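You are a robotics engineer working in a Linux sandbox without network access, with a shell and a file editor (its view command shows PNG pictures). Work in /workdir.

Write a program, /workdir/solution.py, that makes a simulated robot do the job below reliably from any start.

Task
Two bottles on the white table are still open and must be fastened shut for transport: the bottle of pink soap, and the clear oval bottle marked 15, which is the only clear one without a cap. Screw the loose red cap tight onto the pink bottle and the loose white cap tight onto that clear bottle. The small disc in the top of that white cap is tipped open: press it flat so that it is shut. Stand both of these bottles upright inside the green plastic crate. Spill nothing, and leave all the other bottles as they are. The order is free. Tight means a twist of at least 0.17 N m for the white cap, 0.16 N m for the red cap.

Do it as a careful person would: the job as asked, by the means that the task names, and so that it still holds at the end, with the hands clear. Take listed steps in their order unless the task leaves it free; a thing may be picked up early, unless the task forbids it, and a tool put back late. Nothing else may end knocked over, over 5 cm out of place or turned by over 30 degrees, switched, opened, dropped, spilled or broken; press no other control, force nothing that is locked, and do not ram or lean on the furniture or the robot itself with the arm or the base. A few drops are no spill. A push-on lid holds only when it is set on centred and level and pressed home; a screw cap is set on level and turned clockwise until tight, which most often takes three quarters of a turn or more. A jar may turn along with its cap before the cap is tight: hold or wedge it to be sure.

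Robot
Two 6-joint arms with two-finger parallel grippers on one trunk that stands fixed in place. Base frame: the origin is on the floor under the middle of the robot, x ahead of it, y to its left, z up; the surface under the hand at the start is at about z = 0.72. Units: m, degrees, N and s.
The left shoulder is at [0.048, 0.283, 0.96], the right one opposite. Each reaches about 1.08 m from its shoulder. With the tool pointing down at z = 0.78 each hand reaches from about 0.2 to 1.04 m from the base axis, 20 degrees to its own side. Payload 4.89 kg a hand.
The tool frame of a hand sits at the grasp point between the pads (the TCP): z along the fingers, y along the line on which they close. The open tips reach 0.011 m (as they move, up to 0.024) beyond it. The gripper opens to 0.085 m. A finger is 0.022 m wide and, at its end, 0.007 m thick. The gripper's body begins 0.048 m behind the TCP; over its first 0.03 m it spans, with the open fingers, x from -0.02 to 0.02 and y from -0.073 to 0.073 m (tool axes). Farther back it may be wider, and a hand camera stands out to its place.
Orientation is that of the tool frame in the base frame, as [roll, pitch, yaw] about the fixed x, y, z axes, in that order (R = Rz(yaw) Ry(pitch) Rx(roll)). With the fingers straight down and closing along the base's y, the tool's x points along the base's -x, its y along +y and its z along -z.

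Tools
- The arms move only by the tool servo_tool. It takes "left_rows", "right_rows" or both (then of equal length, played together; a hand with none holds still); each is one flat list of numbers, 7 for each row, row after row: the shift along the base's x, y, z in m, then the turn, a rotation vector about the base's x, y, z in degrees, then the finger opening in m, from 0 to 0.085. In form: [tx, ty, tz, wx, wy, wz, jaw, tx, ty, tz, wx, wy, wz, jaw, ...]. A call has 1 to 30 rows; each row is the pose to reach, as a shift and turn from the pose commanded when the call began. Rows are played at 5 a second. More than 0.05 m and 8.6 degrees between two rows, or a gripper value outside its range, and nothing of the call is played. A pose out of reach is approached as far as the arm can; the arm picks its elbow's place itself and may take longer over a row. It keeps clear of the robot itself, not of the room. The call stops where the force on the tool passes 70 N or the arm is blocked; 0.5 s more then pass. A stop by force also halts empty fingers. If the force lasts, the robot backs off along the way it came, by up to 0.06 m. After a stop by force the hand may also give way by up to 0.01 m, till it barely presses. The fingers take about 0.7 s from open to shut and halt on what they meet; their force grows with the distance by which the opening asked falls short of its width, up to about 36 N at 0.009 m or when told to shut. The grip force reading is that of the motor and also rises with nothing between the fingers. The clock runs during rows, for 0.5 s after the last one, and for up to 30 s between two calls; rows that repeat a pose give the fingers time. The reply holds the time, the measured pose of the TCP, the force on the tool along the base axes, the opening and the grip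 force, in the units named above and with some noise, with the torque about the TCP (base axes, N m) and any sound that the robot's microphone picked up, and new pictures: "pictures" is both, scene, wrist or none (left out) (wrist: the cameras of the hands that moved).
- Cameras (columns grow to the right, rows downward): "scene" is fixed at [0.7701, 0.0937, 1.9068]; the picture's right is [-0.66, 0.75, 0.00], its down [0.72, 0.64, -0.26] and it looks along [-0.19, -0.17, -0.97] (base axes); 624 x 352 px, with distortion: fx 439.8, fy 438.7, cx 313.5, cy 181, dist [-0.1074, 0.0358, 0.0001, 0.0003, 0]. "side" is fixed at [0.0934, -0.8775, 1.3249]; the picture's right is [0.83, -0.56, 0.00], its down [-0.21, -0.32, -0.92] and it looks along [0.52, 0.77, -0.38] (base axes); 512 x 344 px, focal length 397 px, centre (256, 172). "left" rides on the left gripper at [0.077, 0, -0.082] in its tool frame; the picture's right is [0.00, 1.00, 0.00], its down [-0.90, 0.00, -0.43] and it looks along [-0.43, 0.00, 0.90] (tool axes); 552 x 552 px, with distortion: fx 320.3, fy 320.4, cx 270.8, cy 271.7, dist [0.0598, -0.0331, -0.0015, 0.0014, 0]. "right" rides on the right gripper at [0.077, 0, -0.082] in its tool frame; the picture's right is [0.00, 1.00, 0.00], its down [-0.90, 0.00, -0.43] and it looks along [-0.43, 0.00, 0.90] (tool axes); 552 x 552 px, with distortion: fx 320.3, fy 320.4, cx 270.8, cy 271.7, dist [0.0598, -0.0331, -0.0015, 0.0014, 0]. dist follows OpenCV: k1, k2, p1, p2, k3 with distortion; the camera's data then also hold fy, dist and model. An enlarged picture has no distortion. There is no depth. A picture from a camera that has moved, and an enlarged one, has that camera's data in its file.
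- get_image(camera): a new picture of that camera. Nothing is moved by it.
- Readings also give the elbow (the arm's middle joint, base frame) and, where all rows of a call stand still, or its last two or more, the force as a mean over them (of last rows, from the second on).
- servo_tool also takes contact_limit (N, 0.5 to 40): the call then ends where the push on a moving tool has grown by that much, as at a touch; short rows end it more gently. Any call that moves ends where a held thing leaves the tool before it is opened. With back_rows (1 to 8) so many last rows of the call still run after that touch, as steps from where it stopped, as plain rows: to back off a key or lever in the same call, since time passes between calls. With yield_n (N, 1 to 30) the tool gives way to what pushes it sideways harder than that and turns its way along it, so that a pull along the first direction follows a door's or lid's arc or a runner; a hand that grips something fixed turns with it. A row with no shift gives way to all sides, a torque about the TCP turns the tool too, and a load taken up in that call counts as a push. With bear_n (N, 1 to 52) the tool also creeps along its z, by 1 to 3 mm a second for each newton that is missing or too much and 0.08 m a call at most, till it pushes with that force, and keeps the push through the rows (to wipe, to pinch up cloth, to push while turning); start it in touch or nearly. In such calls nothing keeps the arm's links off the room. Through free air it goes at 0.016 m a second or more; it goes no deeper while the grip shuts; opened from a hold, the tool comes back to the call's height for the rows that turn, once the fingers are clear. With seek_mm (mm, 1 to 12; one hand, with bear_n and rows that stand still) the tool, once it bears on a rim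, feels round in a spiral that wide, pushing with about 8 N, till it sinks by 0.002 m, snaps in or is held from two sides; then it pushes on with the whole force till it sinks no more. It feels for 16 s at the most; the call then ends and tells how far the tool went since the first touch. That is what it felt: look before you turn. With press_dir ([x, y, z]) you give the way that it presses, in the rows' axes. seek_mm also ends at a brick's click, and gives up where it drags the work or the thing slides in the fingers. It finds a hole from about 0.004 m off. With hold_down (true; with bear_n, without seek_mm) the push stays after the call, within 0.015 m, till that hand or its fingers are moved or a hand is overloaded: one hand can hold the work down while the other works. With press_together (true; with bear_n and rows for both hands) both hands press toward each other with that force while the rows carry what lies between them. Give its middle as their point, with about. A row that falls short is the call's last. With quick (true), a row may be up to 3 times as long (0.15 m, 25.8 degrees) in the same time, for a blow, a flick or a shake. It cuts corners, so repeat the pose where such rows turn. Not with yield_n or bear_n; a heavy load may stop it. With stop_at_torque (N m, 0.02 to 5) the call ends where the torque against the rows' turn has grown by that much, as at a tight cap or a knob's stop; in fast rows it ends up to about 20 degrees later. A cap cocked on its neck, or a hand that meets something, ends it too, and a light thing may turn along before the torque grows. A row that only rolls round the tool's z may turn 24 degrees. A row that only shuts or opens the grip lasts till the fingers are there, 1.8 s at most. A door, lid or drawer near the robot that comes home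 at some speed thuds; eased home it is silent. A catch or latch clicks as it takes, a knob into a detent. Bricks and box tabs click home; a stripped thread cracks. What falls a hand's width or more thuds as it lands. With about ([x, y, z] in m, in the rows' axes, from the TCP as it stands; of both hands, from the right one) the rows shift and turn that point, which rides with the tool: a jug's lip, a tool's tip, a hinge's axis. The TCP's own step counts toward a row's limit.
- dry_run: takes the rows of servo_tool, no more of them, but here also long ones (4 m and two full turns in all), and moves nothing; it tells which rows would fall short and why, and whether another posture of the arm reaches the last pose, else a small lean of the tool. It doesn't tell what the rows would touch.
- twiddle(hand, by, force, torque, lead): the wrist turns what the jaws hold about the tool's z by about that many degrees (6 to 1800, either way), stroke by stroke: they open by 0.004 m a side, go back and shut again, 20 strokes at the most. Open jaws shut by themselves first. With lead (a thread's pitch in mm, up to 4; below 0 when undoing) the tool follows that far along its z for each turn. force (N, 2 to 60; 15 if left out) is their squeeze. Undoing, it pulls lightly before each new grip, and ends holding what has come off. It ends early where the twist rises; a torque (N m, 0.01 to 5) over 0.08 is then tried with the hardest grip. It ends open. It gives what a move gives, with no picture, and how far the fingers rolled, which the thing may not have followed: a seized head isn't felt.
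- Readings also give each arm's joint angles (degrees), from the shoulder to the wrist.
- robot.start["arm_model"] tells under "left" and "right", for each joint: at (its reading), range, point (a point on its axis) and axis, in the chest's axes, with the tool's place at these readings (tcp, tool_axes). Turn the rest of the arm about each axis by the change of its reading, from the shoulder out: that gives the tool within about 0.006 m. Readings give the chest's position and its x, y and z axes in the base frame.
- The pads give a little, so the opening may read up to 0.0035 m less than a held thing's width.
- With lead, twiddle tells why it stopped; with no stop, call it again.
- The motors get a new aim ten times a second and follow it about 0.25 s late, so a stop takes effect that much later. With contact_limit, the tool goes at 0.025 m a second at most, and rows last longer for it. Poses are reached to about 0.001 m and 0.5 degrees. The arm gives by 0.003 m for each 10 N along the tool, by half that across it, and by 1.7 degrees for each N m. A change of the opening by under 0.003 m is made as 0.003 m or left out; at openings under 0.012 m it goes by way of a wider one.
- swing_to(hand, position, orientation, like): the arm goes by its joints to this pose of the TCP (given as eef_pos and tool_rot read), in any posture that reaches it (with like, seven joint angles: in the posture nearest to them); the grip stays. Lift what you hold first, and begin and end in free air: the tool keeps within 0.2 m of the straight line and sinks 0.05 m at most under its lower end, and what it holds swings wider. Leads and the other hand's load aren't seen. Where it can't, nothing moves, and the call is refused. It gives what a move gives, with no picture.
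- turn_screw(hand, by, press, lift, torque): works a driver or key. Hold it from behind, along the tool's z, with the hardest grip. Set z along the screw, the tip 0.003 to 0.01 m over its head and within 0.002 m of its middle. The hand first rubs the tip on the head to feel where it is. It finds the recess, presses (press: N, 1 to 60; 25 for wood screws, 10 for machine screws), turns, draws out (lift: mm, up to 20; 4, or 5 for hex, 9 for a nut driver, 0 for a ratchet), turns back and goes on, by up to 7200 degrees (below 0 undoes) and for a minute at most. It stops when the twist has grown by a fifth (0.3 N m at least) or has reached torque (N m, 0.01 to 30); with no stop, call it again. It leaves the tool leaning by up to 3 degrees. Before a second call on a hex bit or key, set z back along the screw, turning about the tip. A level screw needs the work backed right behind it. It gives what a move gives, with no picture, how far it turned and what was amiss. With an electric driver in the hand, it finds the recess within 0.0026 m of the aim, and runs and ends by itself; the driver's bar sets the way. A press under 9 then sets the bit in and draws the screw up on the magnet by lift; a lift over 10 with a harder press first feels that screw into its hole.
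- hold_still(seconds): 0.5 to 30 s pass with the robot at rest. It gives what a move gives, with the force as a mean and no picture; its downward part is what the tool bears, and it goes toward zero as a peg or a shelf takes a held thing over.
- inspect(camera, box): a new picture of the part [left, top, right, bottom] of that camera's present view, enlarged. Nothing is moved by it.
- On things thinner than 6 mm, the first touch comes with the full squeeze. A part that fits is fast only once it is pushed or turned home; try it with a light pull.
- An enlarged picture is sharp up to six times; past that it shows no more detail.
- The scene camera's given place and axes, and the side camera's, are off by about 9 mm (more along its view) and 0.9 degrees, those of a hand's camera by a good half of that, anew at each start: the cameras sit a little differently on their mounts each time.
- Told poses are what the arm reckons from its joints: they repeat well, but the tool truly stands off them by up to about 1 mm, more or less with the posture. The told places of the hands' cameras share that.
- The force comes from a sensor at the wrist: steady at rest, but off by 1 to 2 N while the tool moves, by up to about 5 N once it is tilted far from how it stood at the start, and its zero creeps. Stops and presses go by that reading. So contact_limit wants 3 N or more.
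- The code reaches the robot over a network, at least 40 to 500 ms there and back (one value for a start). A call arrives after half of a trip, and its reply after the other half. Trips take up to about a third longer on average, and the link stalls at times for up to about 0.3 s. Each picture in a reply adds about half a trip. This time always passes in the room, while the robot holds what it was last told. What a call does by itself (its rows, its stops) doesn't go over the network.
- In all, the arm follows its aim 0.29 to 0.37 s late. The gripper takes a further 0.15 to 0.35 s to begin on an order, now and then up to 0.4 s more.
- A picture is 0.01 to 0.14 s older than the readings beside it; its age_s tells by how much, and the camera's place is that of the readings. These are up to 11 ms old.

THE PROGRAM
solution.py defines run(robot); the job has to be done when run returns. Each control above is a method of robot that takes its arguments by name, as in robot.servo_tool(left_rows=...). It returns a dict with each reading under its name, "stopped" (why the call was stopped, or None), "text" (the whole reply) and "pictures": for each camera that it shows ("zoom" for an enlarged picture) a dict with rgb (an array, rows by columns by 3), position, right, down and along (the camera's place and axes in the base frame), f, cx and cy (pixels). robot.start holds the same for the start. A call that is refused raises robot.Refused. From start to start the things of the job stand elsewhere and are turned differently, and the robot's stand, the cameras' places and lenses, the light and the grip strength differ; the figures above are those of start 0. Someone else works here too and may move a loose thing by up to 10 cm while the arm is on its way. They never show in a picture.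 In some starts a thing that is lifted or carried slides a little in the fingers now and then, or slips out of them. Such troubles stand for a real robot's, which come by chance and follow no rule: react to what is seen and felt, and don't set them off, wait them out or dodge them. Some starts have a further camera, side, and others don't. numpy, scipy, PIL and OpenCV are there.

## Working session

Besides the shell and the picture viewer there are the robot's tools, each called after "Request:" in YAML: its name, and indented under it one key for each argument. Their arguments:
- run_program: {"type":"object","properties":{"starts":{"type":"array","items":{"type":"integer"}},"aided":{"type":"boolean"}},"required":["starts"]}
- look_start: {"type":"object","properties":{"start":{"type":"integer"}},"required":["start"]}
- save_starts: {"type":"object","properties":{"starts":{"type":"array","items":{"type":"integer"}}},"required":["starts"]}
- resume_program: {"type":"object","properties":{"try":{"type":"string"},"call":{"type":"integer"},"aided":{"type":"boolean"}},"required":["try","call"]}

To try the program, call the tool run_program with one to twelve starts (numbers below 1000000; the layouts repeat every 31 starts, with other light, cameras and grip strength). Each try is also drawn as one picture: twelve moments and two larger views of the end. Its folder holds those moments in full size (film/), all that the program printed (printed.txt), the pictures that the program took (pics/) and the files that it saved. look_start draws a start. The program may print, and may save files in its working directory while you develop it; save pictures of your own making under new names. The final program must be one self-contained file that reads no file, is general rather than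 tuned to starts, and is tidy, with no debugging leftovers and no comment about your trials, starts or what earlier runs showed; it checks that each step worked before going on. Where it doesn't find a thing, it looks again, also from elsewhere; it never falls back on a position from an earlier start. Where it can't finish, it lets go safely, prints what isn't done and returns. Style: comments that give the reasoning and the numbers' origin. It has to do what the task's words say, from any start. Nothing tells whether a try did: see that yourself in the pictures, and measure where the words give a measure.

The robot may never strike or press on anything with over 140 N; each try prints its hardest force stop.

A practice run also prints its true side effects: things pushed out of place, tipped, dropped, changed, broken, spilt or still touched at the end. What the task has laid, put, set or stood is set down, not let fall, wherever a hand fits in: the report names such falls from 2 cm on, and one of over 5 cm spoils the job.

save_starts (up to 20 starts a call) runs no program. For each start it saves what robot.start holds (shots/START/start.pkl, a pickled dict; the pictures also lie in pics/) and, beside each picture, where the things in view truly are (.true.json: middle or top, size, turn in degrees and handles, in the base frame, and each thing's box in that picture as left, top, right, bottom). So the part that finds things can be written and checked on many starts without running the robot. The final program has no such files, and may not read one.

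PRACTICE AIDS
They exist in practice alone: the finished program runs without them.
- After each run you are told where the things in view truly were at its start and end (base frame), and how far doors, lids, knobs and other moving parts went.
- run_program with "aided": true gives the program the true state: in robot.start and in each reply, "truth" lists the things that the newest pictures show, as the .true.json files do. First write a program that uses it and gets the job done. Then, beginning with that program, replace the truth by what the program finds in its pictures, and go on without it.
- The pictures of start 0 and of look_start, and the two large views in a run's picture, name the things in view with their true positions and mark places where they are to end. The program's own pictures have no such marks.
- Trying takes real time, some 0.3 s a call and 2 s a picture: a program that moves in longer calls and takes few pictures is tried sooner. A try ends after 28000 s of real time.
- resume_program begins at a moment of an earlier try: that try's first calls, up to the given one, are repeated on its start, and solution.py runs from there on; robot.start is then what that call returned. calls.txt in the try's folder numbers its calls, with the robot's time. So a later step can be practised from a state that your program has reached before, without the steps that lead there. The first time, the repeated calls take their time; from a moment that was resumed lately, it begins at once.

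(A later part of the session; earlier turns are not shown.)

```bash
cd /workdir; cat src/10_head.py src/20_arm.py src/30_things.py
```

```text
from contextlib import suppress
from itertools import chain, product

import cv2
import numpy as np
from scipy.spatial.transform import Rotation

UP = np.array([0.0, 0.0, 1.0])
TABLE = 0.72
SAFE = TABLE + 0.24  # a TCP this high takes the fingers, and a cap in them, over bottles and crate
OVER_RIM = TABLE + 0.39  # a TCP this high takes a bottle, held by its cap, over the crate's rim
PARK = {"left": [0.35, 0.55, 1.2], "right": [0.35, -0.55, 1.2]}  # out of the other arm's way and view
NO_SHIFT = np.zeros((1, 3))
STILL = [0.0] * 6


class Trouble(Exception):
    """A step did not work; the text says what was seen or felt."""


def heading(degrees):
    """The level unit vector that points this way."""
    return np.array([np.cos(np.radians(degrees)), np.sin(np.radians(degrees)), 0.0])


def bearing(vector):
    """The direction of a vector seen from above, in degrees."""
    return np.degrees(np.arctan2(vector[1], vector[0]))


def wrap(degrees, middle=0.0):
    """The same angle, within half a turn of the middle."""
    return (degrees - middle + 180.0) % 360.0 - 180.0 + middle


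def apart(a, b):
    """The distance between two points seen from above."""
    return float(np.hypot(a[0] - b[0], a[1] - b[1]))


def pose(point, yaw, tilt=0.0):
    """A hand's pose: x, y, z, yaw, tilt. The jaws always close along a level line.

    With no tilt the fingers point down and the camera stands on the side opposite to yaw.
    A tilt swings the fingers up towards yaw, and the camera under the hand.
    """
    return np.array([*point[:3], yaw, tilt], float)


def axes(where):
    """The tool's x, y and z at a pose, as the columns of a matrix."""
    ahead, tilt = heading(where[3]), np.radians(where[4])
    along = np.sin(tilt) * ahead - np.cos(tilt) * UP
    across = heading(where[3] + 90.0)
    return np.stack([np.cross(across, along), across, along], 1)


def shifted(where, shift):
    return pose(where[:3] + shift, where[3], where[4])


def backed(where, distance):
    """The pose drawn back along the fingers."""
    return shifted(where, -distance * axes(where)[:, 2])




def at_height(where, z):
    return pose([where[0], where[1], z], where[3], where[4])


def drawn_out(where):
    """The pose drawn back along the fingers till they are clear of whatever they stood round."""
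    if abs(where[4]) > 32.0:
        return backed(where, 0.09)
    return backed(where, max(0.045, (SAFE - where[2]) / np.cos(np.radians(where[4]))))


def upright(yaw):
    """The axes of an upright thing that is turned by this much."""
    return Rotation.from_euler("z", yaw, degrees=True).as_matrix()


def grid(reach, step):
    """Level shifts on a square grid about zero."""
    line = step * np.arange(-round(reach / step), round(reach / step) + 1)
    return np.stack(np.meshgrid(line, line, [0.0]), -1).reshape(-1, 3)
def tip_reach(jaw):
    """How far the finger tips stand beyond the TCP: 0.011 m open, 0.024 m shut, on an arc."""
    return 0.011 + 0.013 * (1.0 - (jaw / 0.085) ** 3)


def beads(a, b, radius):
    """A rod from a to b as a row of overlapping balls (x, y, z, radius)."""
    count = 2 + int(np.linalg.norm(np.subtract(b, a)) / (0.7 * radius))
    return np.c_[np.linspace(a, b, count), np.full(count, radius)]


def hand_balls(jaw):
    """Balls that cover the hand, in the tool frame; the sizes are read off pictures of it."""
    tip, rods = tip_reach(jaw), []
    for side in (-1, 1):
        pad, knuckle = side * (jaw / 2 + 0.006), side * (jaw / 2 + 0.021)
        crank = side * (0.051 + 0.14 * jaw)
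        for x in (-0.005, 0.005):
            rods.append(beads([x, pad, tip - 0.0065], [x, pad, tip - 0.04], 0.007))
            rods.append(beads([x, knuckle, tip - 0.047], [x, crank, tip - 0.095], 0.011))
        rods.append(beads([0, pad, tip - 0.047], [0, side * 0.013, -0.07], 0.013))
        rods.append(beads([0, side * 0.008, -0.067], [0, side * 0.023, -0.085], 0.021))
    for angle in range(0, 360, 30):
        rods.append([[*(0.029 * heading(angle))[:2], -0.111, 0.011]])
    rods.append(beads([0, 0, -0.135], [0, 0, -0.27], 0.041))
    rods.append(beads([0.04, 0, -0.114], [0.07, 0, -0.1], 0.009))
    rods.append([[0.083, 0, -0.093, 0.02]])
    rods.append(beads([-0.04, 0, -0.094], [-0.04, 0, -0.11], 0.021))
    return np.vstack(rods)


class Link:
    """The robot's controls, with the newest readings kept."""

    def __init__(self, robot):
        self.robot, self.readings = robot, dict(robot.start)

    def call(self, control, **arguments):
        try:
            reply = getattr(self.robot, control)(**arguments)
        except self.robot.Refused as refusal:
            raise Trouble(f"{control} was refused: {refusal}")
        self.readings.update(reply)
        return reply


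class Arm:
    """One arm: where its links would be at a pose, and checked moves between poses."""

    def __init__(self, link, side):
        self.link, self.side = link, side
        model = link.readings["arm_model"][side]
        points, joint_axes = np.array(model["point"]), np.array(model["axis"])
        self.shoulder = points[0] + link.readings["chest position"]
        # The links' lengths, and their offsets along the shoulder's level axis, from the model.
        offsets = (points - points[0]) @ joint_axes[1]
        flat = points - np.outer(offsets, joint_axes[1])
        self.upper_arm = np.linalg.norm(flat[3] - flat[1])
        self.forearm = np.linalg.norm(flat[4] - flat[3])
        self.wrist_offset = offsets[5]
        self.wrist_link = abs((points[6] - points[5]) @ joint_axes[5])
        self.hand_length = abs((model["tcp"] - points[5]) @ joint_axes[6])
        self.jaw = self.opening = 0.085
        self.yaw = 0.0

    def read(self, name):
        return np.array(self.link.readings[f"{self.side}_{name}"], float)

    @property
    def rotation(self):
        return Rotation.from_euler("xyz", self.read("tool_rot"), degrees=True)

    @property
    def where(self):
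        """The measured pose; its yaw is counted on from the last one, as the wrist is wound."""
        _, across, along = self.rotation.as_matrix().T
        yaw = wrap(bearing(across) - 90.0, self.yaw)
        return pose(self.read("eef_pos"), yaw, np.degrees(np.arctan2(along @ heading(yaw), -along[2])))

    def facing(self, point):
        """The way the arm points when its wrist is at this point; also the yaw at mid roll."""
        reach = max(apart(point, self.shoulder), 1.05 * abs(self.wrist_offset))
        return bearing(point[:2] - self.shoulder[:2]) - np.degrees(np.arcsin(self.wrist_offset / reach))

    def balls(self, where, hand):
        """Balls that cover hand, wrist and forearm at a pose, or None if it is out of easy reach or too low."""
        frame = axes(where)
        centre = where[:3] - self.hand_length * frame[:, 2]
        facing = self.facing(centre)
        ahead, sideways = heading(facing), heading(facing + 90.0)
        bend = np.cross(frame[:, 2], sideways)
        if np.linalg.norm(bend) < 0.35:  # within 20 degrees of the wrist's singular pose
            return None
        bend /= np.linalg.norm(bend)
        wrist = centre - self.wrist_link * bend
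        out, high = (wrist - self.shoulder) @ ahead, wrist[2] - self.shoulder[2]
        cosine = (out ** 2 + high ** 2 - self.upper_arm ** 2 - self.forearm ** 2) / (2 * self.upper_arm * self.forearm)
        roll = np.degrees(np.arctan2(np.cross(bend, frame[:, 0]) @ frame[:, 2], -bend @ frame[:, 0]))
        # The elbow stays between 20 and 150 degrees, the roll 5 short of its stops at 175.
        if not -0.87 < cosine < 0.94 or abs(roll) > 170.0 or abs(where[3] - facing) > 180.0:
            return None
        if out < 0.12 or np.hypot(*wrist[:2]) < 0.24:  # the robot keeps its wrists 0.22 m from the trunk's axis
            return None
        elbow_bend = np.arccos(cosine)
        rise = np.arctan2(high, out) + np.arctan2(self.forearm * np.sin(elbow_bend), self.upper_arm + self.forearm * cosine)
        elbow = self.shoulder + self.upper_arm * (np.cos(rise) * ahead + np.sin(rise) * UP)
        inner = wrist - self.wrist_offset * sideways
        balls = np.vstack([np.c_[where[:3] + hand[:, :3] @ frame.T, hand[:, 3]],
                           beads(centre, wrist - 0.025 * bend, 0.043),
                           beads(wrist, inner - 0.2 * self.wrist_offset * sideways, 0.043),
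                           beads(inner, elbow, 0.045)])
        return balls if np.min(balls[:, 2] - balls[:, 3]) > TABLE + 0.002 else None

    def reaches(self, point):
        """Whether the hand gets to this point with its fingers down."""
        return self.balls(pose(point, self.facing(point)), np.zeros((1, 4))) is not None

    def play(self, rows, **options):
        """Play rows of shift and turn with the present opening; tells whether a touch ended them."""
        flat = [float(number) for row in rows for number in (*row, self.jaw)]
        stopped = self.link.call("servo_tool", **{self.side + "_rows": flat}, **options)["stopped"]
        if stopped and not ("contact_limit" in options and "as was asked" in stopped):
            raise Trouble(f"the {self.side} arm {stopped}")
        return bool(stopped)

    def reached(self, goal):
        miss = self.where - goal
        return np.linalg.norm(miss[:3]) < 0.003 and np.hypot(miss[3], miss[4]) < 2.0

    def move(self, goal, step=0.045, **options):
        """Go straight to a pose by this step a row; tells whether a touch ended the move."""
        for _ in range(5):
            start, rotation = self.where, self.rotation
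            way = goal - start
            count = int(np.ceil(max(np.linalg.norm(way[:3]) / step, np.hypot(way[3], way[4]) / 7.8, 1)))
            rows = []
            for row in range(1, min(count, 22) + 1):  # 22 rows keep a call's turn under half a turn
                via = start + way * row / count
                turn = Rotation.from_matrix(axes(via)) * rotation.inv()
                rows.append([*(via - start)[:3], *turn.as_rotvec(degrees=True)])
            self.yaw = via[3]
            if self.play(rows, **options):
                return True
            for _ in range(2):  # the arm lags, most of all where its wrist must swing
                if not self.reached(via):
                    self.play([STILL] * 2)
            if self.reached(goal):  # else the rest follows, as after a press, whose aim lay deeper
                return False
        raise Trouble(f"the {self.side} arm fell short of {np.round(goal, 3)}")

    def roll(self, degrees, step=23.0, **options):
        """Turn about the tool's own z, anticlockwise from above."""
        count = int(np.ceil(abs(degrees) / step))
        axis, before = -self.rotation.as_matrix()[:, 2], self.read("joint angles")[6]
        rows = [[0, 0, 0, *(axis * degrees * row / count)] for row in range(1, count + 1)]
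        yaw = self.where[3]
        try:
            self.play(rows + rows[-1:], **options)
        finally:
            self.yaw = yaw + np.sign(degrees) * abs(self.read("joint angles")[6] - before)

    def grip(self, jaw):
        """Set the opening, wait for the fingers, and tell the opening that they reached."""
        if jaw != self.jaw:
            self.jaw, self.opening = jaw, jaw or self.opening
            self.play([STILL] * 2)
        return float(self.read("gripper_width"))


    def weigh(self):
        """The upward force on the tool. The sensor is 0.4 N off by the way it last moved, so it is read after short lifts."""
        forces = []
        for _ in range(3):
            self.play([[0, 0, 0.003, 0, 0, 0]] * 4)
            forces.append(self.read("force")[2])
        return np.mean(forces)

    def travel(self, goal, step=0.045):
        """Up to a height that clears everything, across, and down to the goal."""
        if self.where[2] < SAFE - 0.04:
            self.move(at_height(self.where, SAFE), step)
        start, over = self.where, at_height(goal, max(goal[2], SAFE - 0.03))
        wound = start[3] - self.facing(start) + self.facing(goal)
        if abs(goal[3] - wound) > 70.0 and abs(goal[4]) < 1.0:  # a pure roll may go three times as fast
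            if not self.reached(pose(over, wound)):
                self.move(pose(over, wound), step)
            self.roll(goal[3] - self.where[3])
        elif not self.reached(over):
            self.move(over, step)
        if goal[2] < over[2]:
            self.move(goal, step)

    def let_go(self):
        """Open as wide as before the grip, and draw back along the fingers till they are clear."""
        self.grip(self.opening)
        self.move(drawn_out(self.where), 0.02)

    def park(self):
        self.travel(pose(PARK[self.side], 0.0))


class Shape:
    """Level ellipses stacked on a foot, as (height, half length, half width) in mm.

    Marks are circles (height, radius) that show from above though they are no outline.
    The tint bounds the colour against the table's: log red/green, log blue/green, green.
    """
    corners = np.linspace(0, 2 * np.pi, 49)

    def __init__(self, rings, marks, tint):
        self.given = rings, marks
        self.rings, self.marks, self.tint = np.array(rings) / 1000.0, np.reshape(marks, (-1, 2)) / 1000.0, tint
        self.height, (_, self.long, self.short) = self.rings[-1, 0], self.rings.max(0)
        self.tall = self.height > 3 * self.long
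        closed = np.vstack([self.rings[0] * [1, 0, 0], self.rings, self.rings[-1] * [1, 0, 0]])
        self.mesh = self.circles(closed)
        round_way = np.diff(self.mesh[:-1] + self.mesh[1:], axis=1)
        self.normals = np.cross(round_way, np.diff(self.mesh, axis=0)[:, :-1])
        slopes = np.arctan2(*np.diff(closed[:, :2], axis=0).T)
        self.creases = np.abs(np.diff(slopes))[:, None] > np.radians(70)
        heights = np.linspace(0, self.height, 2 + int(self.height / 0.015))
        self.skin = self.circles(np.stack([np.interp(heights, self.rings[:, 0], column) for column in self.rings.T], 1))[:, :-1:4].reshape(-1, 3)
        # A few points inside the thing, at which its colour is read.
        self.core = np.array([0.5 * self.short * heading(120 * k) + self.height * (0.15 + 0.07 * k) * UP for k in range(9)])

    def circles(self, rings):
        height, long, short = rings.T[:, :, None]
        return np.stack([long * np.cos(self.corners), short * np.sin(self.corners), height + 0 * self.corners], -1)

    def topped(self, cap, seat):
        """This bottle with that cap's rim at this height. Its colour is read on the cap, which is opaque."""
        rim, (rings, marks), (cap_rings, cap_marks) = 1000 * seat, self.given, cap.given
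        shape = Shape([ring for ring in rings if ring[0] < rim] + [(rim + height, *rest) for height, *rest in cap_rings],
                      [mark for mark in marks if mark[0] < rim - 20] + [(rim + height, r) for height, r in cap_marks], cap.tint)
        shape.core = cap.core + seat * UP
        return shape

    def outline(self, eye, count):
        """So many points, evenly spread on the edges that this eye sees, and the edges' directions."""
        front = np.einsum("ijk,ijk->ij", self.normals, eye - self.mesh[:-1, :-1]) > 0
        level = (front[:-1] != front[1:]) | (self.creases & (front[:-1] | front[1:]))
        plumb = front != np.roll(front, 1, axis=1)
        marks = self.circles(self.marks[self.marks[:, 0] + 0.02 < eye[2]][:, [0, 1, 1]])
        starts = np.vstack([self.mesh[1:-1, :-1][level], self.mesh[:-1, :-1][plumb], *marks[:, :-1]])
        ends = np.vstack([self.mesh[1:-1, 1:][level], self.mesh[1:, :-1][plumb], *marks[:, 1:]])
        lengths = np.linalg.norm(ends - starts, axis=1)
        gone = np.cumsum(lengths)
        wanted = (np.arange(count) + 0.5) * gone[-1] / count
        piece = np.searchsorted(gone, wanted)
        ways = (ends - starts)[piece] / lengths[piece, None]
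        return ends[piece] - ways * (gone[piece] - wanted)[:, None], ways

    def balls(self, foot, frame):
        """Small balls all over the shape at a pose."""
        return np.c_[foot + self.skin @ frame.T, np.full(len(self.skin), 0.001)]

    def rests(self, fallen):
        """The ways to rest on a level top, as (axes, offset of the foot from under the middle).

        A fallen cap lies flat; a fallen bottle may also lean, on the edge of its foot or against something.
        """
        frames = [upright(yaw) for yaw in (range(0, 180, 30) if self.long > self.short else [0])]
        for lean in () if not fallen else (22, 45, 68, 90) if self.tall else (90,):
            yaws = np.linspace(0, 360, int(24 * np.sin(np.radians(lean))), endpoint=False)
            frames += [upright(yaw) @ Rotation.from_euler("x", lean, degrees=True).as_matrix() for yaw in yaws]
        return [(frame, self.offset(frame)) for frame in frames]

    def offset(self, frame):
        """Where the foot is, from the point under the middle, as the shape rests with these axes."""
        return np.array([*-self.height / 2 * frame[:2, 2], -np.min(self.skin @ frame[2])])

    def gaps(self, balls):
        """The room between the shape and each of these balls, given in its own axes."""
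        long, short = np.maximum(self.rings[:-1], self.rings[1:]).T[1:, :, None]
        level = np.hypot(np.maximum(np.abs(balls[:, 0]) - (long - short), 0), balls[:, 1]) - short
        plumb = np.maximum(self.rings[:-1, :1] - balls[:, 2], balls[:, 2] - self.rings[1:, :1])
        return np.hypot(np.maximum(level, 0), np.maximum(plumb, 0)).min(0) - balls[:, 3]


WHITE = (-0.06, -0.06, 0.65), (0.06, 0.06, 9.0)
SHADED_WHITE = (-0.06, -0.06, 0.4), WHITE[1]  # the hollow of a cap on its head is half as bright
PINK = (0.09, -0.06, 0.45), (0.45, 0.11, 9.0)
RED = (0.65, -0.1, 0.05), (2.5, 0.6, 9.0)
GREEN = (-1.0, -1.0, 0.1), (-0.17, -0.17, 0.8)

# The measures are those that fit the outlines in close pictures best.
RED_CAP = Shape([(0, 15.1, 15.1), (18.7, 15, 15)], [], RED)
WHITE_CAP = Shape([(0, 12.8, 12.8), (26.3, 12.9, 12.9)], [(26.3, 11.8)], SHADED_WHITE)
PINK_BOTTLE = Shape([(0, 28, 28), (4, 28.4, 28.4), (96.2, 28.4, 28.4), (106.2, 24, 24), (119.4, 12.5, 12.5),
                     (126, 10.6, 10.6), (145, 11.3, 11.3)], [(97.4, 28), (125.8, 15), (125, 11.4)], PINK)
OVAL_BOTTLE = Shape([(0, 24.6, 13.6), (45, 29, 15.2), (85, 32.8, 18.2), (107, 32.2, 18.2), (117, 30.4, 17), (126, 25.5, 16),
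                     (130, 21, 16), (132, 11.5, 11.5), (137, 10, 10), (154, 10.3, 10.3)], [(135.2, 10.2), (147.8, 10.2)], WHITE)

OPEN, CAPPED, THREADED, TIGHT, SHUT, CRATED = range(6)


class Thing:
    """A cap or a bottle, and where it is taken to be: its foot, its axes, and how sure that is."""

    def __init__(self, name, shape):
        self.name, self.shape = name, shape
        self.head = shape  # the cap by which it is gripped
        self.foot, self.frame, self.doubt = None, np.eye(3), 0.0

    def put(self, foot, frame, doubt):
        self.foot, self.frame, self.doubt = np.array(foot, float), frame, doubt

    def settle(self, ground):
        """Take the thing to rest over this point; plumb, if it is so within 8 degrees."""
        axis = self.frame[:, 2]
        if abs(axis[2]) > 0.99:
            self.frame = Rotation.from_rotvec(np.cross(axis, np.sign(axis[2]) * UP)).as_matrix() @ self.frame
        self.foot = ground + self.shape.offset(self.frame)

    @property
    def middle(self):
        return self.foot + self.shape.height / 2 * self.frame[:, 2]

    @property
    def stands(self):
        return self.frame[2, 2] > 0.99

    @property
    def anchor(self):
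        """The point of its axis that a view from above pins down best: its top, or its middle as it lies."""
        return self.foot + self.frame[:, 2] * self.shape.height * (1 + self.frame[2, 2]) / 2

    @property
    def balls(self):
        return self.shape.balls(self.foot, self.frame)

    def gaps(self, balls):
        return self.shape.gaps(np.c_[(balls[:, :3] - self.foot) @ self.frame, balls[:, 3]])


class Bottle(Thing):
    """A bottle with its cap, and how far the work on it has come."""

    def __init__(self, name, shape, cap, seat, twist, disc):
        super().__init__(name, shape)
        self.bare, self.cap, self.seat, self.twist, self.disc = shape, cap, seat, twist, disc
        self.head, self.stage = cap.shape, OPEN

    def shape_at(self, stage):
        # A cap that is only set on rests on the thread's start, about a turn's lead over its seat.
        return self.bare if stage == OPEN else self.bare.topped(self.cap.shape, self.seat + 0.0035 * (stage == CAPPED))

    def reach(self, stage):
        self.stage, self.shape = stage, self.shape_at(stage)
        if stage != OPEN:
            self.cap.foot = None


class Crate:
    """The crate: 0.4 x 0.3 m over its rim, which is 0.015 m wide; its foot is a little smaller."""
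    name, half, height, floor, rim, taper = "green crate", np.array([0.2, 0.15, 0.0]), 0.17, 0.012, 0.015, 0.005

    def __init__(self):
        self.foot, self.frame = None, np.eye(3)

    def outside(self, points):
        """How far these points lie outside the crate's outline, seen from above; below 0 inside."""
        beyond = (np.abs((points[..., :3] - self.foot) @ self.frame) - self.half)[..., :2]
        return np.linalg.norm(np.maximum(beyond, 0), axis=-1) + np.minimum(beyond.max(-1), 0)

    def gaps(self, balls):
        level = np.maximum(np.abs(self.outside(balls) + self.rim / 2) - self.rim / 2, 0)
        plumb = np.maximum(balls[:, 2] - TABLE - self.height, 0)
        return np.hypot(level, plumb) - balls[:, 3]

    def hides(self, point, eye):
        """Whether a wall stands between this point and this eye."""
        at_rim = point + (eye - point) * (TABLE + self.height - point[2]) / (eye - point)[2]
        return (self.outside(point) < 0) != (self.outside(at_rim) < 0)

    def border(self, eye, offset):
        """Points so far outside the outline that this eye sees, in the crate's own axes.

        On each side the outline is the rim or the foot, whichever stands out farther in the view.
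        """
        points, line = [], np.linspace(-0.85, 0.85, 9)[:, None]
        for side in map(heading, range(0, 360, 90)):
            beyond = eye @ side - self.half @ np.abs(side)
            low = beyond * self.height > self.taper * (eye[2] - self.height)
            points.append((side + line * np.cross(UP, side)) * (self.half - low * self.taper + offset) + (not low) * self.height * UP)
        return np.vstack(points)


class Scene:
    """All that is known of the table."""

    def __init__(self):
        # The seats are the heights of the caps' rims when they are screwed home.
        self.bottles = (Bottle("pink bottle", PINK_BOTTLE, Thing("red cap", RED_CAP), seat=0.1295, twist=0.16, disc=False),
                        Bottle("oval bottle", OVAL_BOTTLE, Thing("white cap", WHITE_CAP), seat=0.138, twist=0.17, disc=True))
        self.crate, self.clutter = Crate(), np.zeros((0, 3))

    @property
    def things(self):
        """The bottles and the loose caps whose places are known."""
        return [thing for bottle in self.bottles for thing in (bottle, bottle.cap) if thing.foot is not None]

    def room(self, balls, but=None):
        """The least room between these balls and the things of the job; none if they are out of reach."""
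        if balls is None:
            return -np.inf
        return min(thing.gaps(balls).min() for thing in (*self.things, self.crate) if thing is not but)

    def ground(self, point):
        """The point under this one, on the table or on the crate's floor."""
        return np.array([*point[:2], TABLE + self.crate.floor * (self.crate.outside(np.asarray(point)) < 0)])

    def rules_out(self, middle, thing):
        """Whether something else is where the thing's middle would be. Loose caps are never over the crate."""
        in_crate = self.crate.outside(middle) < 0 and not isinstance(thing, Bottle)
        return in_crate or self.room(np.array([[*middle, 0.008]]), thing) < 0

    def elbow_room(self, foot, thing):
        """How far the thing would be from everything else, and from the table's edge, if it stood here."""
        post = beads(foot, foot + thing.shape.height * UP, thing.shape.long)
        return min(self.room(post, thing), np.linalg.norm((self.clutter - foot)[:, :2], axis=1).min() - thing.shape.long)


class Load:
    """A thing in a hand. The fingers centre it between them."""

    def __init__(self, arm, thing, grip):
        self.arm, self.thing, self.home = arm, thing, grip
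        self.offset, self.frame = (thing.foot - grip[:3]) @ axes(grip) * [1, 0, 1], axes(grip).T @ thing.frame

    def placed(self, where):
        """The thing's foot and axes with the hand at this pose."""
        return where[:3] + axes(where) @ self.offset, axes(where) @ self.frame

    def balls(self, where):
        return self.thing.shape.balls(*self.placed(where))

    def hand(self, foot, yaw, tilt):
        """The hand's pose that brings the thing's foot to this point."""
        where = pose(foot, yaw, tilt)
        return shifted(where, -axes(where) @ self.offset)

    def resting(self, spot, yaw, tilt):
        """The hand's pose that rests the thing with its middle over this spot."""
        where = pose(spot, yaw, tilt)
        balls = self.balls(where)
        return shifted(where, spot - [*balls[:, :2].mean(0), balls[:, 2].min()])
```

```bash
cd /workdir; cat src/40_vision.py src/45_eyes.py
```

```text
class View:
    """One undistorted picture: where its camera stood, its colours and its edges."""

    def __init__(self, picture, error, hand):
        self.told = picture["position"], np.array([picture["right"], picture["down"], picture["along"]])
        self.f, self.centre = picture["f"], np.array([picture["cx"], picture["cy"]])
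        self.correct(error)
        rgb = cv2.GaussianBlur(picture["rgb"].astype(np.float32), (0, 0), 1.2) + 1.0
        self.clear = np.ones(rgb.shape[:2], np.float32)
        self.hide(hand)
        # Against the table's white, which is the brightest large area, colours don't depend on the light.
        least = rgb.min(2)
        relative = rgb / np.median(rgb[least >= np.percentile(least, 80)], 0)
        self.colours = np.dstack([np.log(relative[..., ::2] / relative[..., 1:2]), relative[..., 1]])
        # An edge is kept as its doubled angle, so dark on light and light on dark count alike. It is
        # scaled by its neighbours and the grain, so the faint edges of clear plastic count in full.
        right, down = cv2.Sobel(rgb, -1, 1, 0), cv2.Sobel(rgb, -1, 0, 1)
        xx, yy, xy = (right * right).sum(2), (down * down).sum(2), (right * down).sum(2)
        scale = cv2.GaussianBlur(xx + yy, (0, 0), 4.0) + 0.5 * (xx + yy) + 4.0 * np.median(xx + yy) + 1.0
        self.edges, self.blurred = np.dstack([yy - xx, -2 * xy]) / scale[..., None], {}

    def correct(self, error):
        """Shift and turn the camera from its told place by this error, given in its own axes."""
        self.eye = self.told[0] + error[:3] @ self.told[1]
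        self.axes = Rotation.from_rotvec(error[3:]).as_matrix() @ self.told[1]

    def hide(self, balls):
        """Leave out of account what lies behind these balls."""
        inside = (balls[:, :3] - self.eye) @ self.axes.T
        for (x, y, z), radius in zip(inside, balls[:, 3]):
            if z > 1.5 * radius:
                spot = self.centre + self.f * np.array([x, y]) / z
                cv2.circle(self.clear, (int(spot[0]), int(spot[1])), int(self.f * radius * np.linalg.norm([x, y, z]) / z ** 2), 0, -1)

    def drop_borders(self):
        """Forget the edges round large areas that are not white: the table's and the crate's would match any flank."""
        area = cv2.morphologyEx(255 - cv2.inRange(self.colours, *WHITE), cv2.MORPH_CLOSE, np.ones((5, 5)))
        area = cv2.morphologyEx(area, cv2.MORPH_OPEN, cv2.getStructuringElement(cv2.MORPH_ELLIPSE, (71, 71)))
        self.edges[cv2.morphologyEx(area, cv2.MORPH_GRADIENT, np.ones((11, 11))) > 0] = 0.0

    def pixels(self, points, shifts):
        """The columns and rows at which these points lie after each of these shifts."""
        inside, moved = np.float32((points - self.eye) @ self.axes.T).T, np.float32(shifts @ self.axes.T).T
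        scale = np.float32(self.f) / np.maximum(moved[2, :, None] + inside[2], np.float32(1e-3))
        return [(moved[k, :, None] + inside[k]) * scale + np.float32(self.centre[k]) for k in (0, 1)]

    def sample(self, image, points, shifts):
        return cv2.remap(image, *self.pixels(points, shifts), cv2.INTER_LINEAR)

    def brightness(self, points):
        return self.sample(self.colours, points.reshape(-1, 3), NO_SHIFT)[0, :, 2]

    def tinted(self, tint, points, shifts):
        """For each shift, the share of the points that have this tint, and the share in sight."""
        if tint not in self.blurred:
            self.blurred[tint] = np.dstack([cv2.inRange(self.colours, *tint) / np.float32(255) * self.clear, self.clear])
        return np.stack([layer.mean(1) for layer in cv2.split(self.sample(self.blurred[tint], points, shifts))])

    def match(self, shape, foot, frame, shifts, step, count):
        """For each shift, the share of the outline that lies on an edge, and the share in sight."""
        points, ways = shape.outline((self.eye - foot) @ frame, count)
        points = foot + points @ frame.T
        here, there = (np.dot([1, 1j], np.squeeze(self.pixels(spots, NO_SHIFT))) for spots in (points, points + 0.002 * ways @ frame.T))
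        lengths = np.abs(there - here) + 1e-6
        doubled = (there - here) ** 2 / lengths
        # The edges are blurred by about a step, so that none falls between two shifts.
        blur = max(0.6, 1.3 ** round(np.log(0.6 * step * self.f / np.linalg.norm(points.mean(0) - self.eye)) / np.log(1.3)))
        if blur not in self.blurred:
            edges = cv2.GaussianBlur(self.edges * self.clear[..., None], (0, 0), blur) * np.float32(np.hypot(1, blur / 1.4))
            self.blurred[blur] = np.dstack([edges, self.clear])
        weights = np.stack([np.stack([doubled.real, doubled.imag, 0 * lengths], 1).ravel(), np.outer(lengths, [0, 0, 1]).ravel()], 1)
        return (self.sample(self.blurred[blur], points, shifts).reshape(len(shifts), -1) @ np.float32(weights / lengths.sum())).T


def share(counts, least):
    """What was found, of what was in sight; so much at least is taken to have been in sight."""
    return counts[0] / np.maximum(counts[1], least)


def search(views, shape, place, rests):
    """For each of these rests, the best pose of a shape within 0.04 m of a place, as (score, foot, axes)."""
    shifts = grid(0.04, 0.004)
    for frame, offset in rests if views else []:
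        foot = place + offset
        tint = share(sum(view.tinted(shape.tint, foot + shape.core @ frame.T, shifts) for view in views), 0.7)
        if tint.max() > 0.3:
            edges = share(sum(view.match(shape, foot, frame, shifts, 0.004, 60) for view in views), min(1.5, 0.7 * len(views)))
            scores = edges * np.minimum(1.25 * tint, 1.0)
            yield scores.max(), foot + shifts[scores.argmax()], frame


def best(found):
    return max(found, key=lambda entry: entry[0])


def refine(views, shape, foot, frame, reach, deep, step=0.0012):
    """The pose whose outline fits these views best, within reach across the first one and deep along it.

    It is sought in three rounds, each three times as fine. Only several views tell how a fallen bottle slopes.
    """
    ray = foot + shape.height * frame[:, 2] * (1 + frame[2, 2]) / 2 - views[0].eye
    across = np.cross(views[0].axes[1], ray)
    basis = np.array([way / np.linalg.norm(way) for way in (across, np.cross(ray, across), ray)])
    oval, plumb = shape.long > shape.short, abs(frame[2, 2]) > 0.999
    pivots = frame.T[:2 + oval] if len(views) > 1 and shape.tall and not plumb else [UP * (oval or not plumb)]
    for swing in (24.0, 7.0, 2.0):
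        shifts = (grid(reach, step) + np.linspace(-deep, deep, 5)[:, None, None] * UP).reshape(-1, 3) @ basis
        for pivot in pivots:
            found = []
            for turn in Rotation.from_rotvec(np.unique(np.outer(np.linspace(-swing, swing, 7), pivot), axis=0), degrees=True).as_matrix():
                start = foot + shape.height / 2 * (frame - turn @ frame)[:, 2]
                counts = sum(view.match(shape, start, turn @ frame, shifts, step, 100 if step > 0.0009 else 300) for view in views)
                scores = share(counts, 0.4 * min(len(views), 4))
                found.append((scores.max(), start + shifts[scores.argmax()], turn @ frame))
            score, foot, frame = best(found)
        reach, deep, step = 4 * step / 3, deep / 2.5, step / 3
    return score, foot, frame


def find_rest(views, thing, ground):
    """Fit a thing to close views in whatever way it rests near this point; the dozen likeliest ways are refined."""
    shape = thing.shape
    found = sorted(search(views, shape, ground, shape.rests(fallen=True)), key=lambda entry: -entry[0])[:12]
    if found:
        _, foot, frame = best(refine(views, shape, foot, frame, 0.006, 0.01 * shape.tall + 0.002, 0.002) for _, foot, frame in found)
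        thing.put(*refine(views, shape, foot, frame, 0.002, 0.002)[1:], 0.002)
        if thing.stands or not shape.tall:
            thing.settle(np.array([*thing.middle[:2], ground[2]]))


def fit_crate(views, crate, places, yaws):
    """The pose near one of these that has most green just inside the crate's outline and least just outside."""
    for span, step, turns in ((0.04, 0.02, [0.0]), (0.025, 0.005, np.arange(-6, 6.1, 1.0))):
        shifts, found = grid(span, step), []
        for place, yaw in product(places, np.add.outer(yaws, turns).ravel()):
            frame, scores = upright(yaw), 0.0
            for offset in step * np.array([-1.8, -0.6, 0.6, 1.8]):
                green = sum(view.tinted(GREEN, place + crate.border((view.eye - place) @ frame, offset) @ frame.T, shifts) for view in views)
                scores = scores - np.sign(offset) * share(green, 0.5) / 2
            found.append((scores.max(), place + shifts[scores.argmax()], yaw))
        score, foot, yaw = best(found)
        places, yaws = [foot], [yaw]
    return score, foot, upright(yaw)


def top_is_hollow(views, cap):
    """Whether what is taken for a cap's top is its mouth.

    The mouth is under two thirds as bright as the cap's lit parts and the shut end over three
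    quarters, so an end that no view shows counts as just between.
    """
    shades, skin = [], cap.middle + 0.9 * (cap.balls[:, :3] - cap.middle)  # drawn in, so that none shows the table
    for outward in (-cap.frame[:, 2], cap.frame[:, 2]):
        face = cap.middle + cap.shape.height / 2 * outward
        seen = [np.median(view.brightness(face + grid(0.006, 0.003) @ cap.frame.T)) / np.percentile(view.brightness(skin), 80)
                for view in views if (view.eye - face) @ outward > 0.1 * np.linalg.norm(view.eye - face)]
        shades.append(np.mean(seen or 0.75))
    return shades[1] < shades[0]


def disc_is_flat(views, bottle):
    """A tipped disc shades a twelfth of the ring just inside the cap's rim by 12 % or more, a flat one by 4 % at most."""
    cap, shades = bottle.cap.shape, []
    ring = cap.circles(np.array([[cap.height, radius, radius] for radius in (0.0098, 0.0104, 0.011)]))[:, :-1]
    for view in views:
        _, foot, _ = refine([view], cap, bottle.foot + bottle.seat * UP, np.eye(3), 0.002, 0.002)
        sectors = view.brightness(foot + ring).reshape(3, 12, -1).mean((0, 2))
        shades.append(sectors.min() / np.median(sectors))
    say("disc", np.round(shades, 2))
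    return np.mean(shades) > 0.92


class Camera:
    """A hand's camera. It sits some millimetres and a degree off its told place, which it learns.

    A Kalman filter holds the camera's shift and turn and the place of the thing in view. The
    camera's error turns with the hand and the thing does not, so views at several yaws part them.
    """

    def __init__(self, arm):
        picture, frame = arm.link.readings["pictures"][arm.side], arm.rotation.as_matrix()
        self.arm, self.f, self.size = arm, picture["f"], len(picture["rgb"])
        self.centre = np.array([picture["cx"], picture["cy"]])
        self.place = (picture["position"] - arm.read("eef_pos")) @ frame
        self.axes = np.array([picture["right"], picture["down"], picture["along"]]) @ frame
        self.state, self.doubt = np.zeros(9), np.diag([0.004] * 3 + [0.009] * 3 + [0.0] * 3) ** 2
        self.learnt = False

    def look(self, points=None, margin=0.0):
        """A picture of all that is in view, or enlarged on these points with this margin round them."""
        arm, frame, box = self.arm, self.arm.rotation.as_matrix(), [0, 0, self.size, self.size]
        if points is not None:
            inside = ((points[:, :3] - arm.read("eef_pos")) @ frame - self.place) @ self.axes.T - self.state[:3]
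            spots = self.centre + self.f * inside[:, :2] / inside[:, 2:]
            side = int(np.clip(np.ptp(spots, axis=0).max() + 2 * margin * self.f / inside[:, 2].min(), self.size / 6, self.size))
            left, top = np.clip((spots.min(0) + spots.max(0) - side) / 2, 0, self.size - side)
            box = [int(left), int(top), int(left) + side, int(top) + side]
        picture = arm.link.call("inspect", camera=arm.side, box=box)["pictures"]["zoom"]
        hand = hand_balls(arm.read("gripper_width"))
        return View(picture, self.state[:6], np.c_[arm.read("eef_pos") + hand[:, :3] @ frame.T, hand[:, 3]])

    def reach(self, thing):
        """How far from its supposed place a thing may show."""
        return max(0.012, 3 * thing.doubt) + (0.0 if self.learnt else 0.015)

    def take_in(self, view, thing, again=False):
        """Correct the thing's place, and the camera's, by this view; tells whether it shows the thing."""
        view.correct(self.state[:6])
        score, foot, frame = refine([view], thing.shape, thing.foot, thing.frame, self.reach(thing), 0.003 if self.learnt else 0.014)
        say("glance", self.arm.side, thing.name, round(score, 2), ((foot - thing.foot) * 1000).round(1), round(thing.doubt * 1000, 1))
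        if score < 0.27:
            return False
        seen = foot + (thing.anchor - thing.foot) @ thing.frame @ frame.T
        inside = view.axes @ (seen - view.eye)
        aside = np.linalg.norm(np.cross(view.axes @ (seen - thing.anchor), inside)) / np.linalg.norm(inside)
        if self.learnt and aside > 0.002 + 3 * thing.doubt:
            thing.doubt, again = 0.01, False  # it has been nudged, so what was known of it is void
        if not again:  # a new thing's height is known, since it rests on the table or in the crate
            self.state[6:] = thing.anchor
            self.doubt[6:], self.doubt[:, 6:] = 0.0, 0.0
            self.doubt[6:, 6:] = np.diag([thing.doubt, thing.doubt, 0.0008]) ** 2
        slope = np.hstack([-np.eye(3), -np.cross(np.eye(3), inside), view.axes])
        # A fit is good to about 0.25 mm across the view; its depth comes from the size, to 1.5 %.
        noise = 0.00025 ** 2 * np.eye(3) + 0.015 ** 2 * np.outer(inside, inside)
        gain = self.doubt @ slope.T @ np.linalg.inv(slope @ self.doubt @ slope.T + noise)
        self.state = self.state + gain @ view.axes @ (seen - self.state[6:])
        self.doubt = self.doubt - gain @ slope @ self.doubt
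        thing.put([*(foot + self.state[6:] - seen)[:2], thing.foot[2]], frame, np.sqrt(self.doubt[6, 6] + self.doubt[7, 7]))
        return True


class Missing(Trouble):
    """A thing is not where it was taken to be."""


class Eyes:
    """Finds the things of the job, and keeps their places up to date."""
    # The middles of the tiles that are searched: all of the table that the hands can work on.
    places = [np.array([x, y, TABLE]) for x in np.arange(0.28, 0.82, 0.084) for y in np.arange(-0.63, 0.64, 0.084)]

    def __init__(self, scene, left, right):
        self.scene, self.left, self.right = scene, left, right
        self.cameras = {left: Camera(left), right: Camera(right)}
        self.surveys = 0

    def arm_for(self, thing):
        """The arm on the thing's side, once the other one is out of its way."""
        on_the_right = thing.middle[1] < -0.1 and self.cameras[self.right].learnt
        arm, other = (self.right, self.left) if on_the_right else (self.left, self.right)
        if not arm.reaches([*thing.anchor[:2], SAFE + 0.01]):
            raise Missing(f"the {thing.name} is out of reach")
        other.park()
        return arm

    def overview(self):
        """Pictures of the whole table, as (camera, view); each survey takes them from other places."""
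        x, y, z = ((0.45, 0.0, 1.2), (0.5, 0.04, 1.15), (0.4, -0.02, 1.12))[self.surveys % 3]
        stops = [(self.left, y + sideways) for sideways in (0.45, 0.22, 0.0, -0.22)]
        if self.cameras[self.right].learnt:  # by now something may lie in the crate
            stops = [(self.right, y - 0.44), (self.right, y - 0.24)] + stops
        self.surveys += 1
        pictures = []
        for arm, sideways in stops:
            (self.right if arm is self.left else self.left).park()
            arm.travel(pose([x + 0.1 * (arm is self.right), sideways, z], 0.0))
            arm.grip(0.085)  # shut fingers would stand in the middle of the picture
            pictures.append((self.cameras[arm], self.cameras[arm].look()))
            pictures[-1][1].drop_borders()
        return pictures

    def survey(self):
        """Find everything anew."""
        scene, pictures = self.scene, self.overview()

        def views():
            for camera, view in pictures:
                view.correct(camera.state[:6])
            return [view for _, view in pictures]

        last_seen = {thing: [(thing.foot, thing.frame)] for thing in scene.things}
        for thing in last_seen:
            thing.foot = None
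        self.find_crate(views(), self.places, np.arange(0, 180, 10))
        for bottle in scene.bottles:
            self.find(bottle, chain(last_seen.get(bottle, []), self.likely_poses(bottle, views())))
            if bottle.stage == OPEN:
                self.find(bottle.cap, chain(last_seen.get(bottle.cap, []), self.likely_poses(bottle.cap, views())))
        self.find_crate(views(), [scene.crate.foot], [bearing(scene.crate.frame[:, 0])])
        # Clutter is whatever no view shows as white table, and is not one of the job's things.
        points = np.mean(self.places, 0) + grid(0.6, 0.01)
        points = points[sum(view.tinted(WHITE, NO_SHIFT, points)[0] for view in views()) < 0.5]
        scene.clutter = points[np.all([thing.gaps(np.c_[points, np.zeros(len(points))]) > 0.025 for thing in scene.things], 0)]

    def find_crate(self, views, places, yaws):
        crate, places = self.scene.crate, np.array(places)
        green = share(sum(view.tinted(GREEN, grid(0.08, 0.04) + 0.1 * UP, places) for view in views), 0.5)
        score, foot, frame = fit_crate(views, crate, places[green >= 0.6 * green.max()], yaws)
        say("crate", round(score, 2), foot, round(bearing(frame[:, 0]), 1))
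        if score < 0.35:
            raise Missing("the green crate was not found")
        crate.foot, crate.frame = foot, frame

    def check_crate(self):
        """Fit the crate again from above; it may have been moved by 0.1 m."""
        arm, crate, views = self.right, self.scene.crate, []
        self.left.park()
        for sideways in (0.1, -0.1):
            arm.travel(pose([crate.foot[0] - 0.07, crate.foot[1] + sideways, 1.17], 0.0))
            views.append(self.cameras[arm].look())
        self.find_crate(views, crate.foot + grid(0.084, 0.084), bearing(crate.frame[:, 0]) + np.arange(-30, 31, 10))

    def likely_poses(self, thing, views):
        """The poses at which the overview shows something like this thing, the likeliest first."""
        scene, found = self.scene, []
        rests = thing.shape.rests(fallen=self.surveys > 1)
        for place in map(scene.ground, self.places):
            found += search([view for view in views if not scene.crate.hides(place, view.eye)], thing.shape, place, rests)
        for score, foot, frame in sorted(found, key=lambda entry: -entry[0]):
            if score > 0.15:
                say("likely", thing.name, round(score, 2))
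                yield foot, frame

    def find(self, thing, poses):
        """Look at these poses from close by, up to eight of them, till the thing is at one."""
        tried = []
        for foot, frame in poses:
            thing.put(foot, frame, 0.007)
            thing.settle(self.scene.ground(thing.middle))
            if len(tried) == 8:
                break
            if not self.scene.rules_out(thing.middle, thing) and all(np.linalg.norm(thing.anchor - other) > 0.01 for other in tried):
                tried.append(thing.anchor)
                say("candidate", thing.name, thing.foot, thing.frame[:, 2].round(2))
                with suppress(Missing):
                    return self.confirm(thing)
        thing.foot = None
        raise Missing(f"the {thing.name} was not found")

    def confirm(self, thing):
        """Look at a thing from three sides, and see what state it is in."""
        for _ in range(3):
            aim = thing.middle
            views = self.circle(self.arm_for(thing), thing)
            if np.linalg.norm(thing.middle - aim) < 0.02:  # else the enlarged views showed only a part of it
                break
        if not isinstance(thing, Bottle):
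            if top_is_hollow(views, thing):
                thing.put(thing.foot + thing.shape.height * thing.frame[:, 2], thing.frame * [1, -1, -1], thing.doubt)
            say("cap axis", thing.frame[:, 2])
            return
        bare, capped = (refine(views, thing.shape_at(stage), thing.foot, thing.frame, 0.002, 0.002)[0]
                        for stage in (OPEN, max(thing.stage, CAPPED)))
        say("bare", bare, "capped", capped)
        if thing.stage == OPEN and capped > bare:
            raise Missing("this bottle has a cap, so it is one of the others")
        if thing.stage == CAPPED and bare > capped:
            thing.reach(OPEN)
        if thing.stage >= SHUT and thing.disc and not (thing.stands and disc_is_flat(views, thing)):
            thing.reach(TIGHT)  # a fall may jolt the disc by less than shows, so it is pressed again
        if thing.stage >= SHUT:
            thing.reach(CRATED if thing.stands and self.scene.crate.outside(thing.foot) < 0 else SHUT)

    def circle(self, arm, thing):
        """Views of a thing from three sides, which pin it down whatever the camera's error."""
        camera, facing, views = self.cameras[arm], arm.facing(thing.anchor), []
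        side = 1 if arm.where[3] > arm.facing(arm.where) else -1
        for turn in (120, 0, -120):
            arm.travel(pose([*thing.anchor[:2], SAFE + 0.01], facing + side * turn))
            views.append(camera.look(thing.balls, camera.reach(thing)))
        views = [view for view in views if not self.scene.crate.hides(thing.middle, view.eye)] or views
        if self.surveys > 1 and camera.learnt:  # the overview tells only roughly how a fallen thing rests
            find_rest(views, thing, self.scene.ground(thing.middle))
        known, plumb = (camera.state.copy(), camera.doubt.copy()), abs(thing.frame[2, 2]) > 0.99
        if plumb:
            seen = False
            for view in views:
                seen |= camera.take_in(view, thing, again=seen)
        for view in views:
            view.correct(camera.state[:6])
        score = refine(views, thing.shape, thing.foot, thing.frame, 0.002, 0.002)[0]
        say("circle", score, thing.foot, thing.frame[:, 2])
        if score < (0.28 if thing.shape.tall else 0.35):  # a cap's short outline is more easily matched by chance
            camera.state, camera.doubt = known  # a mistaken thing teaches nothing about the camera
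            raise Missing(f"the {thing.name} is not where it was")
        if plumb:
            thing.settle(self.scene.ground(thing.middle))
            camera.learnt = True
        return views

    def glance(self, arm, thing, load=None):
        """Look at a thing from where the hand is, and correct its place."""
        camera = self.cameras[arm]
        for _ in range(3):  # grain and exposure differ from picture to picture
            view = camera.look(thing.balls, camera.reach(thing))
            if load:
                view.hide(load.balls(arm.where) + [0, 0, 0, 0.005])
            if camera.take_in(view, thing):
                return
        raise Missing(f"the {thing.name} is not where it was")

    def refind_turned(self, arm, bottle):
        """Find a bottle that may have turned any way and wandered a little."""
        view = self.cameras[arm].look(bottle.balls, 0.025)
        _, foot, frame = best(refine([view], bottle.shape, bottle.foot, frame, 0.012, 0.003) for frame, _ in bottle.shape.rests(fallen=False))
        bottle.put([*foot[:2], bottle.foot[2]], frame, 0.003)

    def look_round(self, arm, but):
        """Where one of the other things seems to have been put nearer, go and see that it is still in its place."""
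        view, here = self.cameras[arm].look(), arm.where
        view.drop_borders()
        for thing in self.scene.things:
            found = [entry for shift in grid(0.084, 0.084) for entry in search([view], thing.shape, thing.foot + shift, [(thing.frame, 0.0)])]
            score, foot, _ = best(found) if found and thing is not but else (0.0, thing.foot, None)
            moved = apart(foot, thing.foot) > 0.02 and not self.scene.rules_out(foot + thing.middle - thing.foot, thing)
            if moved and score > 0.35 and arm.reaches([*thing.anchor[:2], SAFE]):
                say("round", thing.name, round(score, 2), foot - thing.foot)
                arm.travel(pose([*thing.anchor[:2], SAFE], arm.facing(thing.anchor)))
                self.glance(arm, thing)
                arm.travel(here)

    def follow_slide(self, load):
        """See how a cap sits in the fingers: it may slide along them, and they close up to 2 mm off centre."""
        where = load.arm.where
        shifts = np.array([high * UP + aside * axes(where)[:, 1]
                           for high in np.arange(-0.012, 0.006, 0.0003) for aside in np.arange(-0.003, 0.003, 0.00015)])
        view = self.cameras[load.arm].look(load.balls(where), 0.012)
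        scores = share(view.match(load.thing.shape, *load.placed(where), shifts, 0.0005, 300), 0.4)
        say("slide", load.thing.name, round(scores.max(), 2), (shifts[scores.argmax()] @ axes(where) * 1000).round(1))
        if scores.max() < 0.25:
            raise Trouble(f"the {load.thing.name} sits askew in the fingers")
        load.offset += shifts[scores.argmax()] @ axes(where)
```

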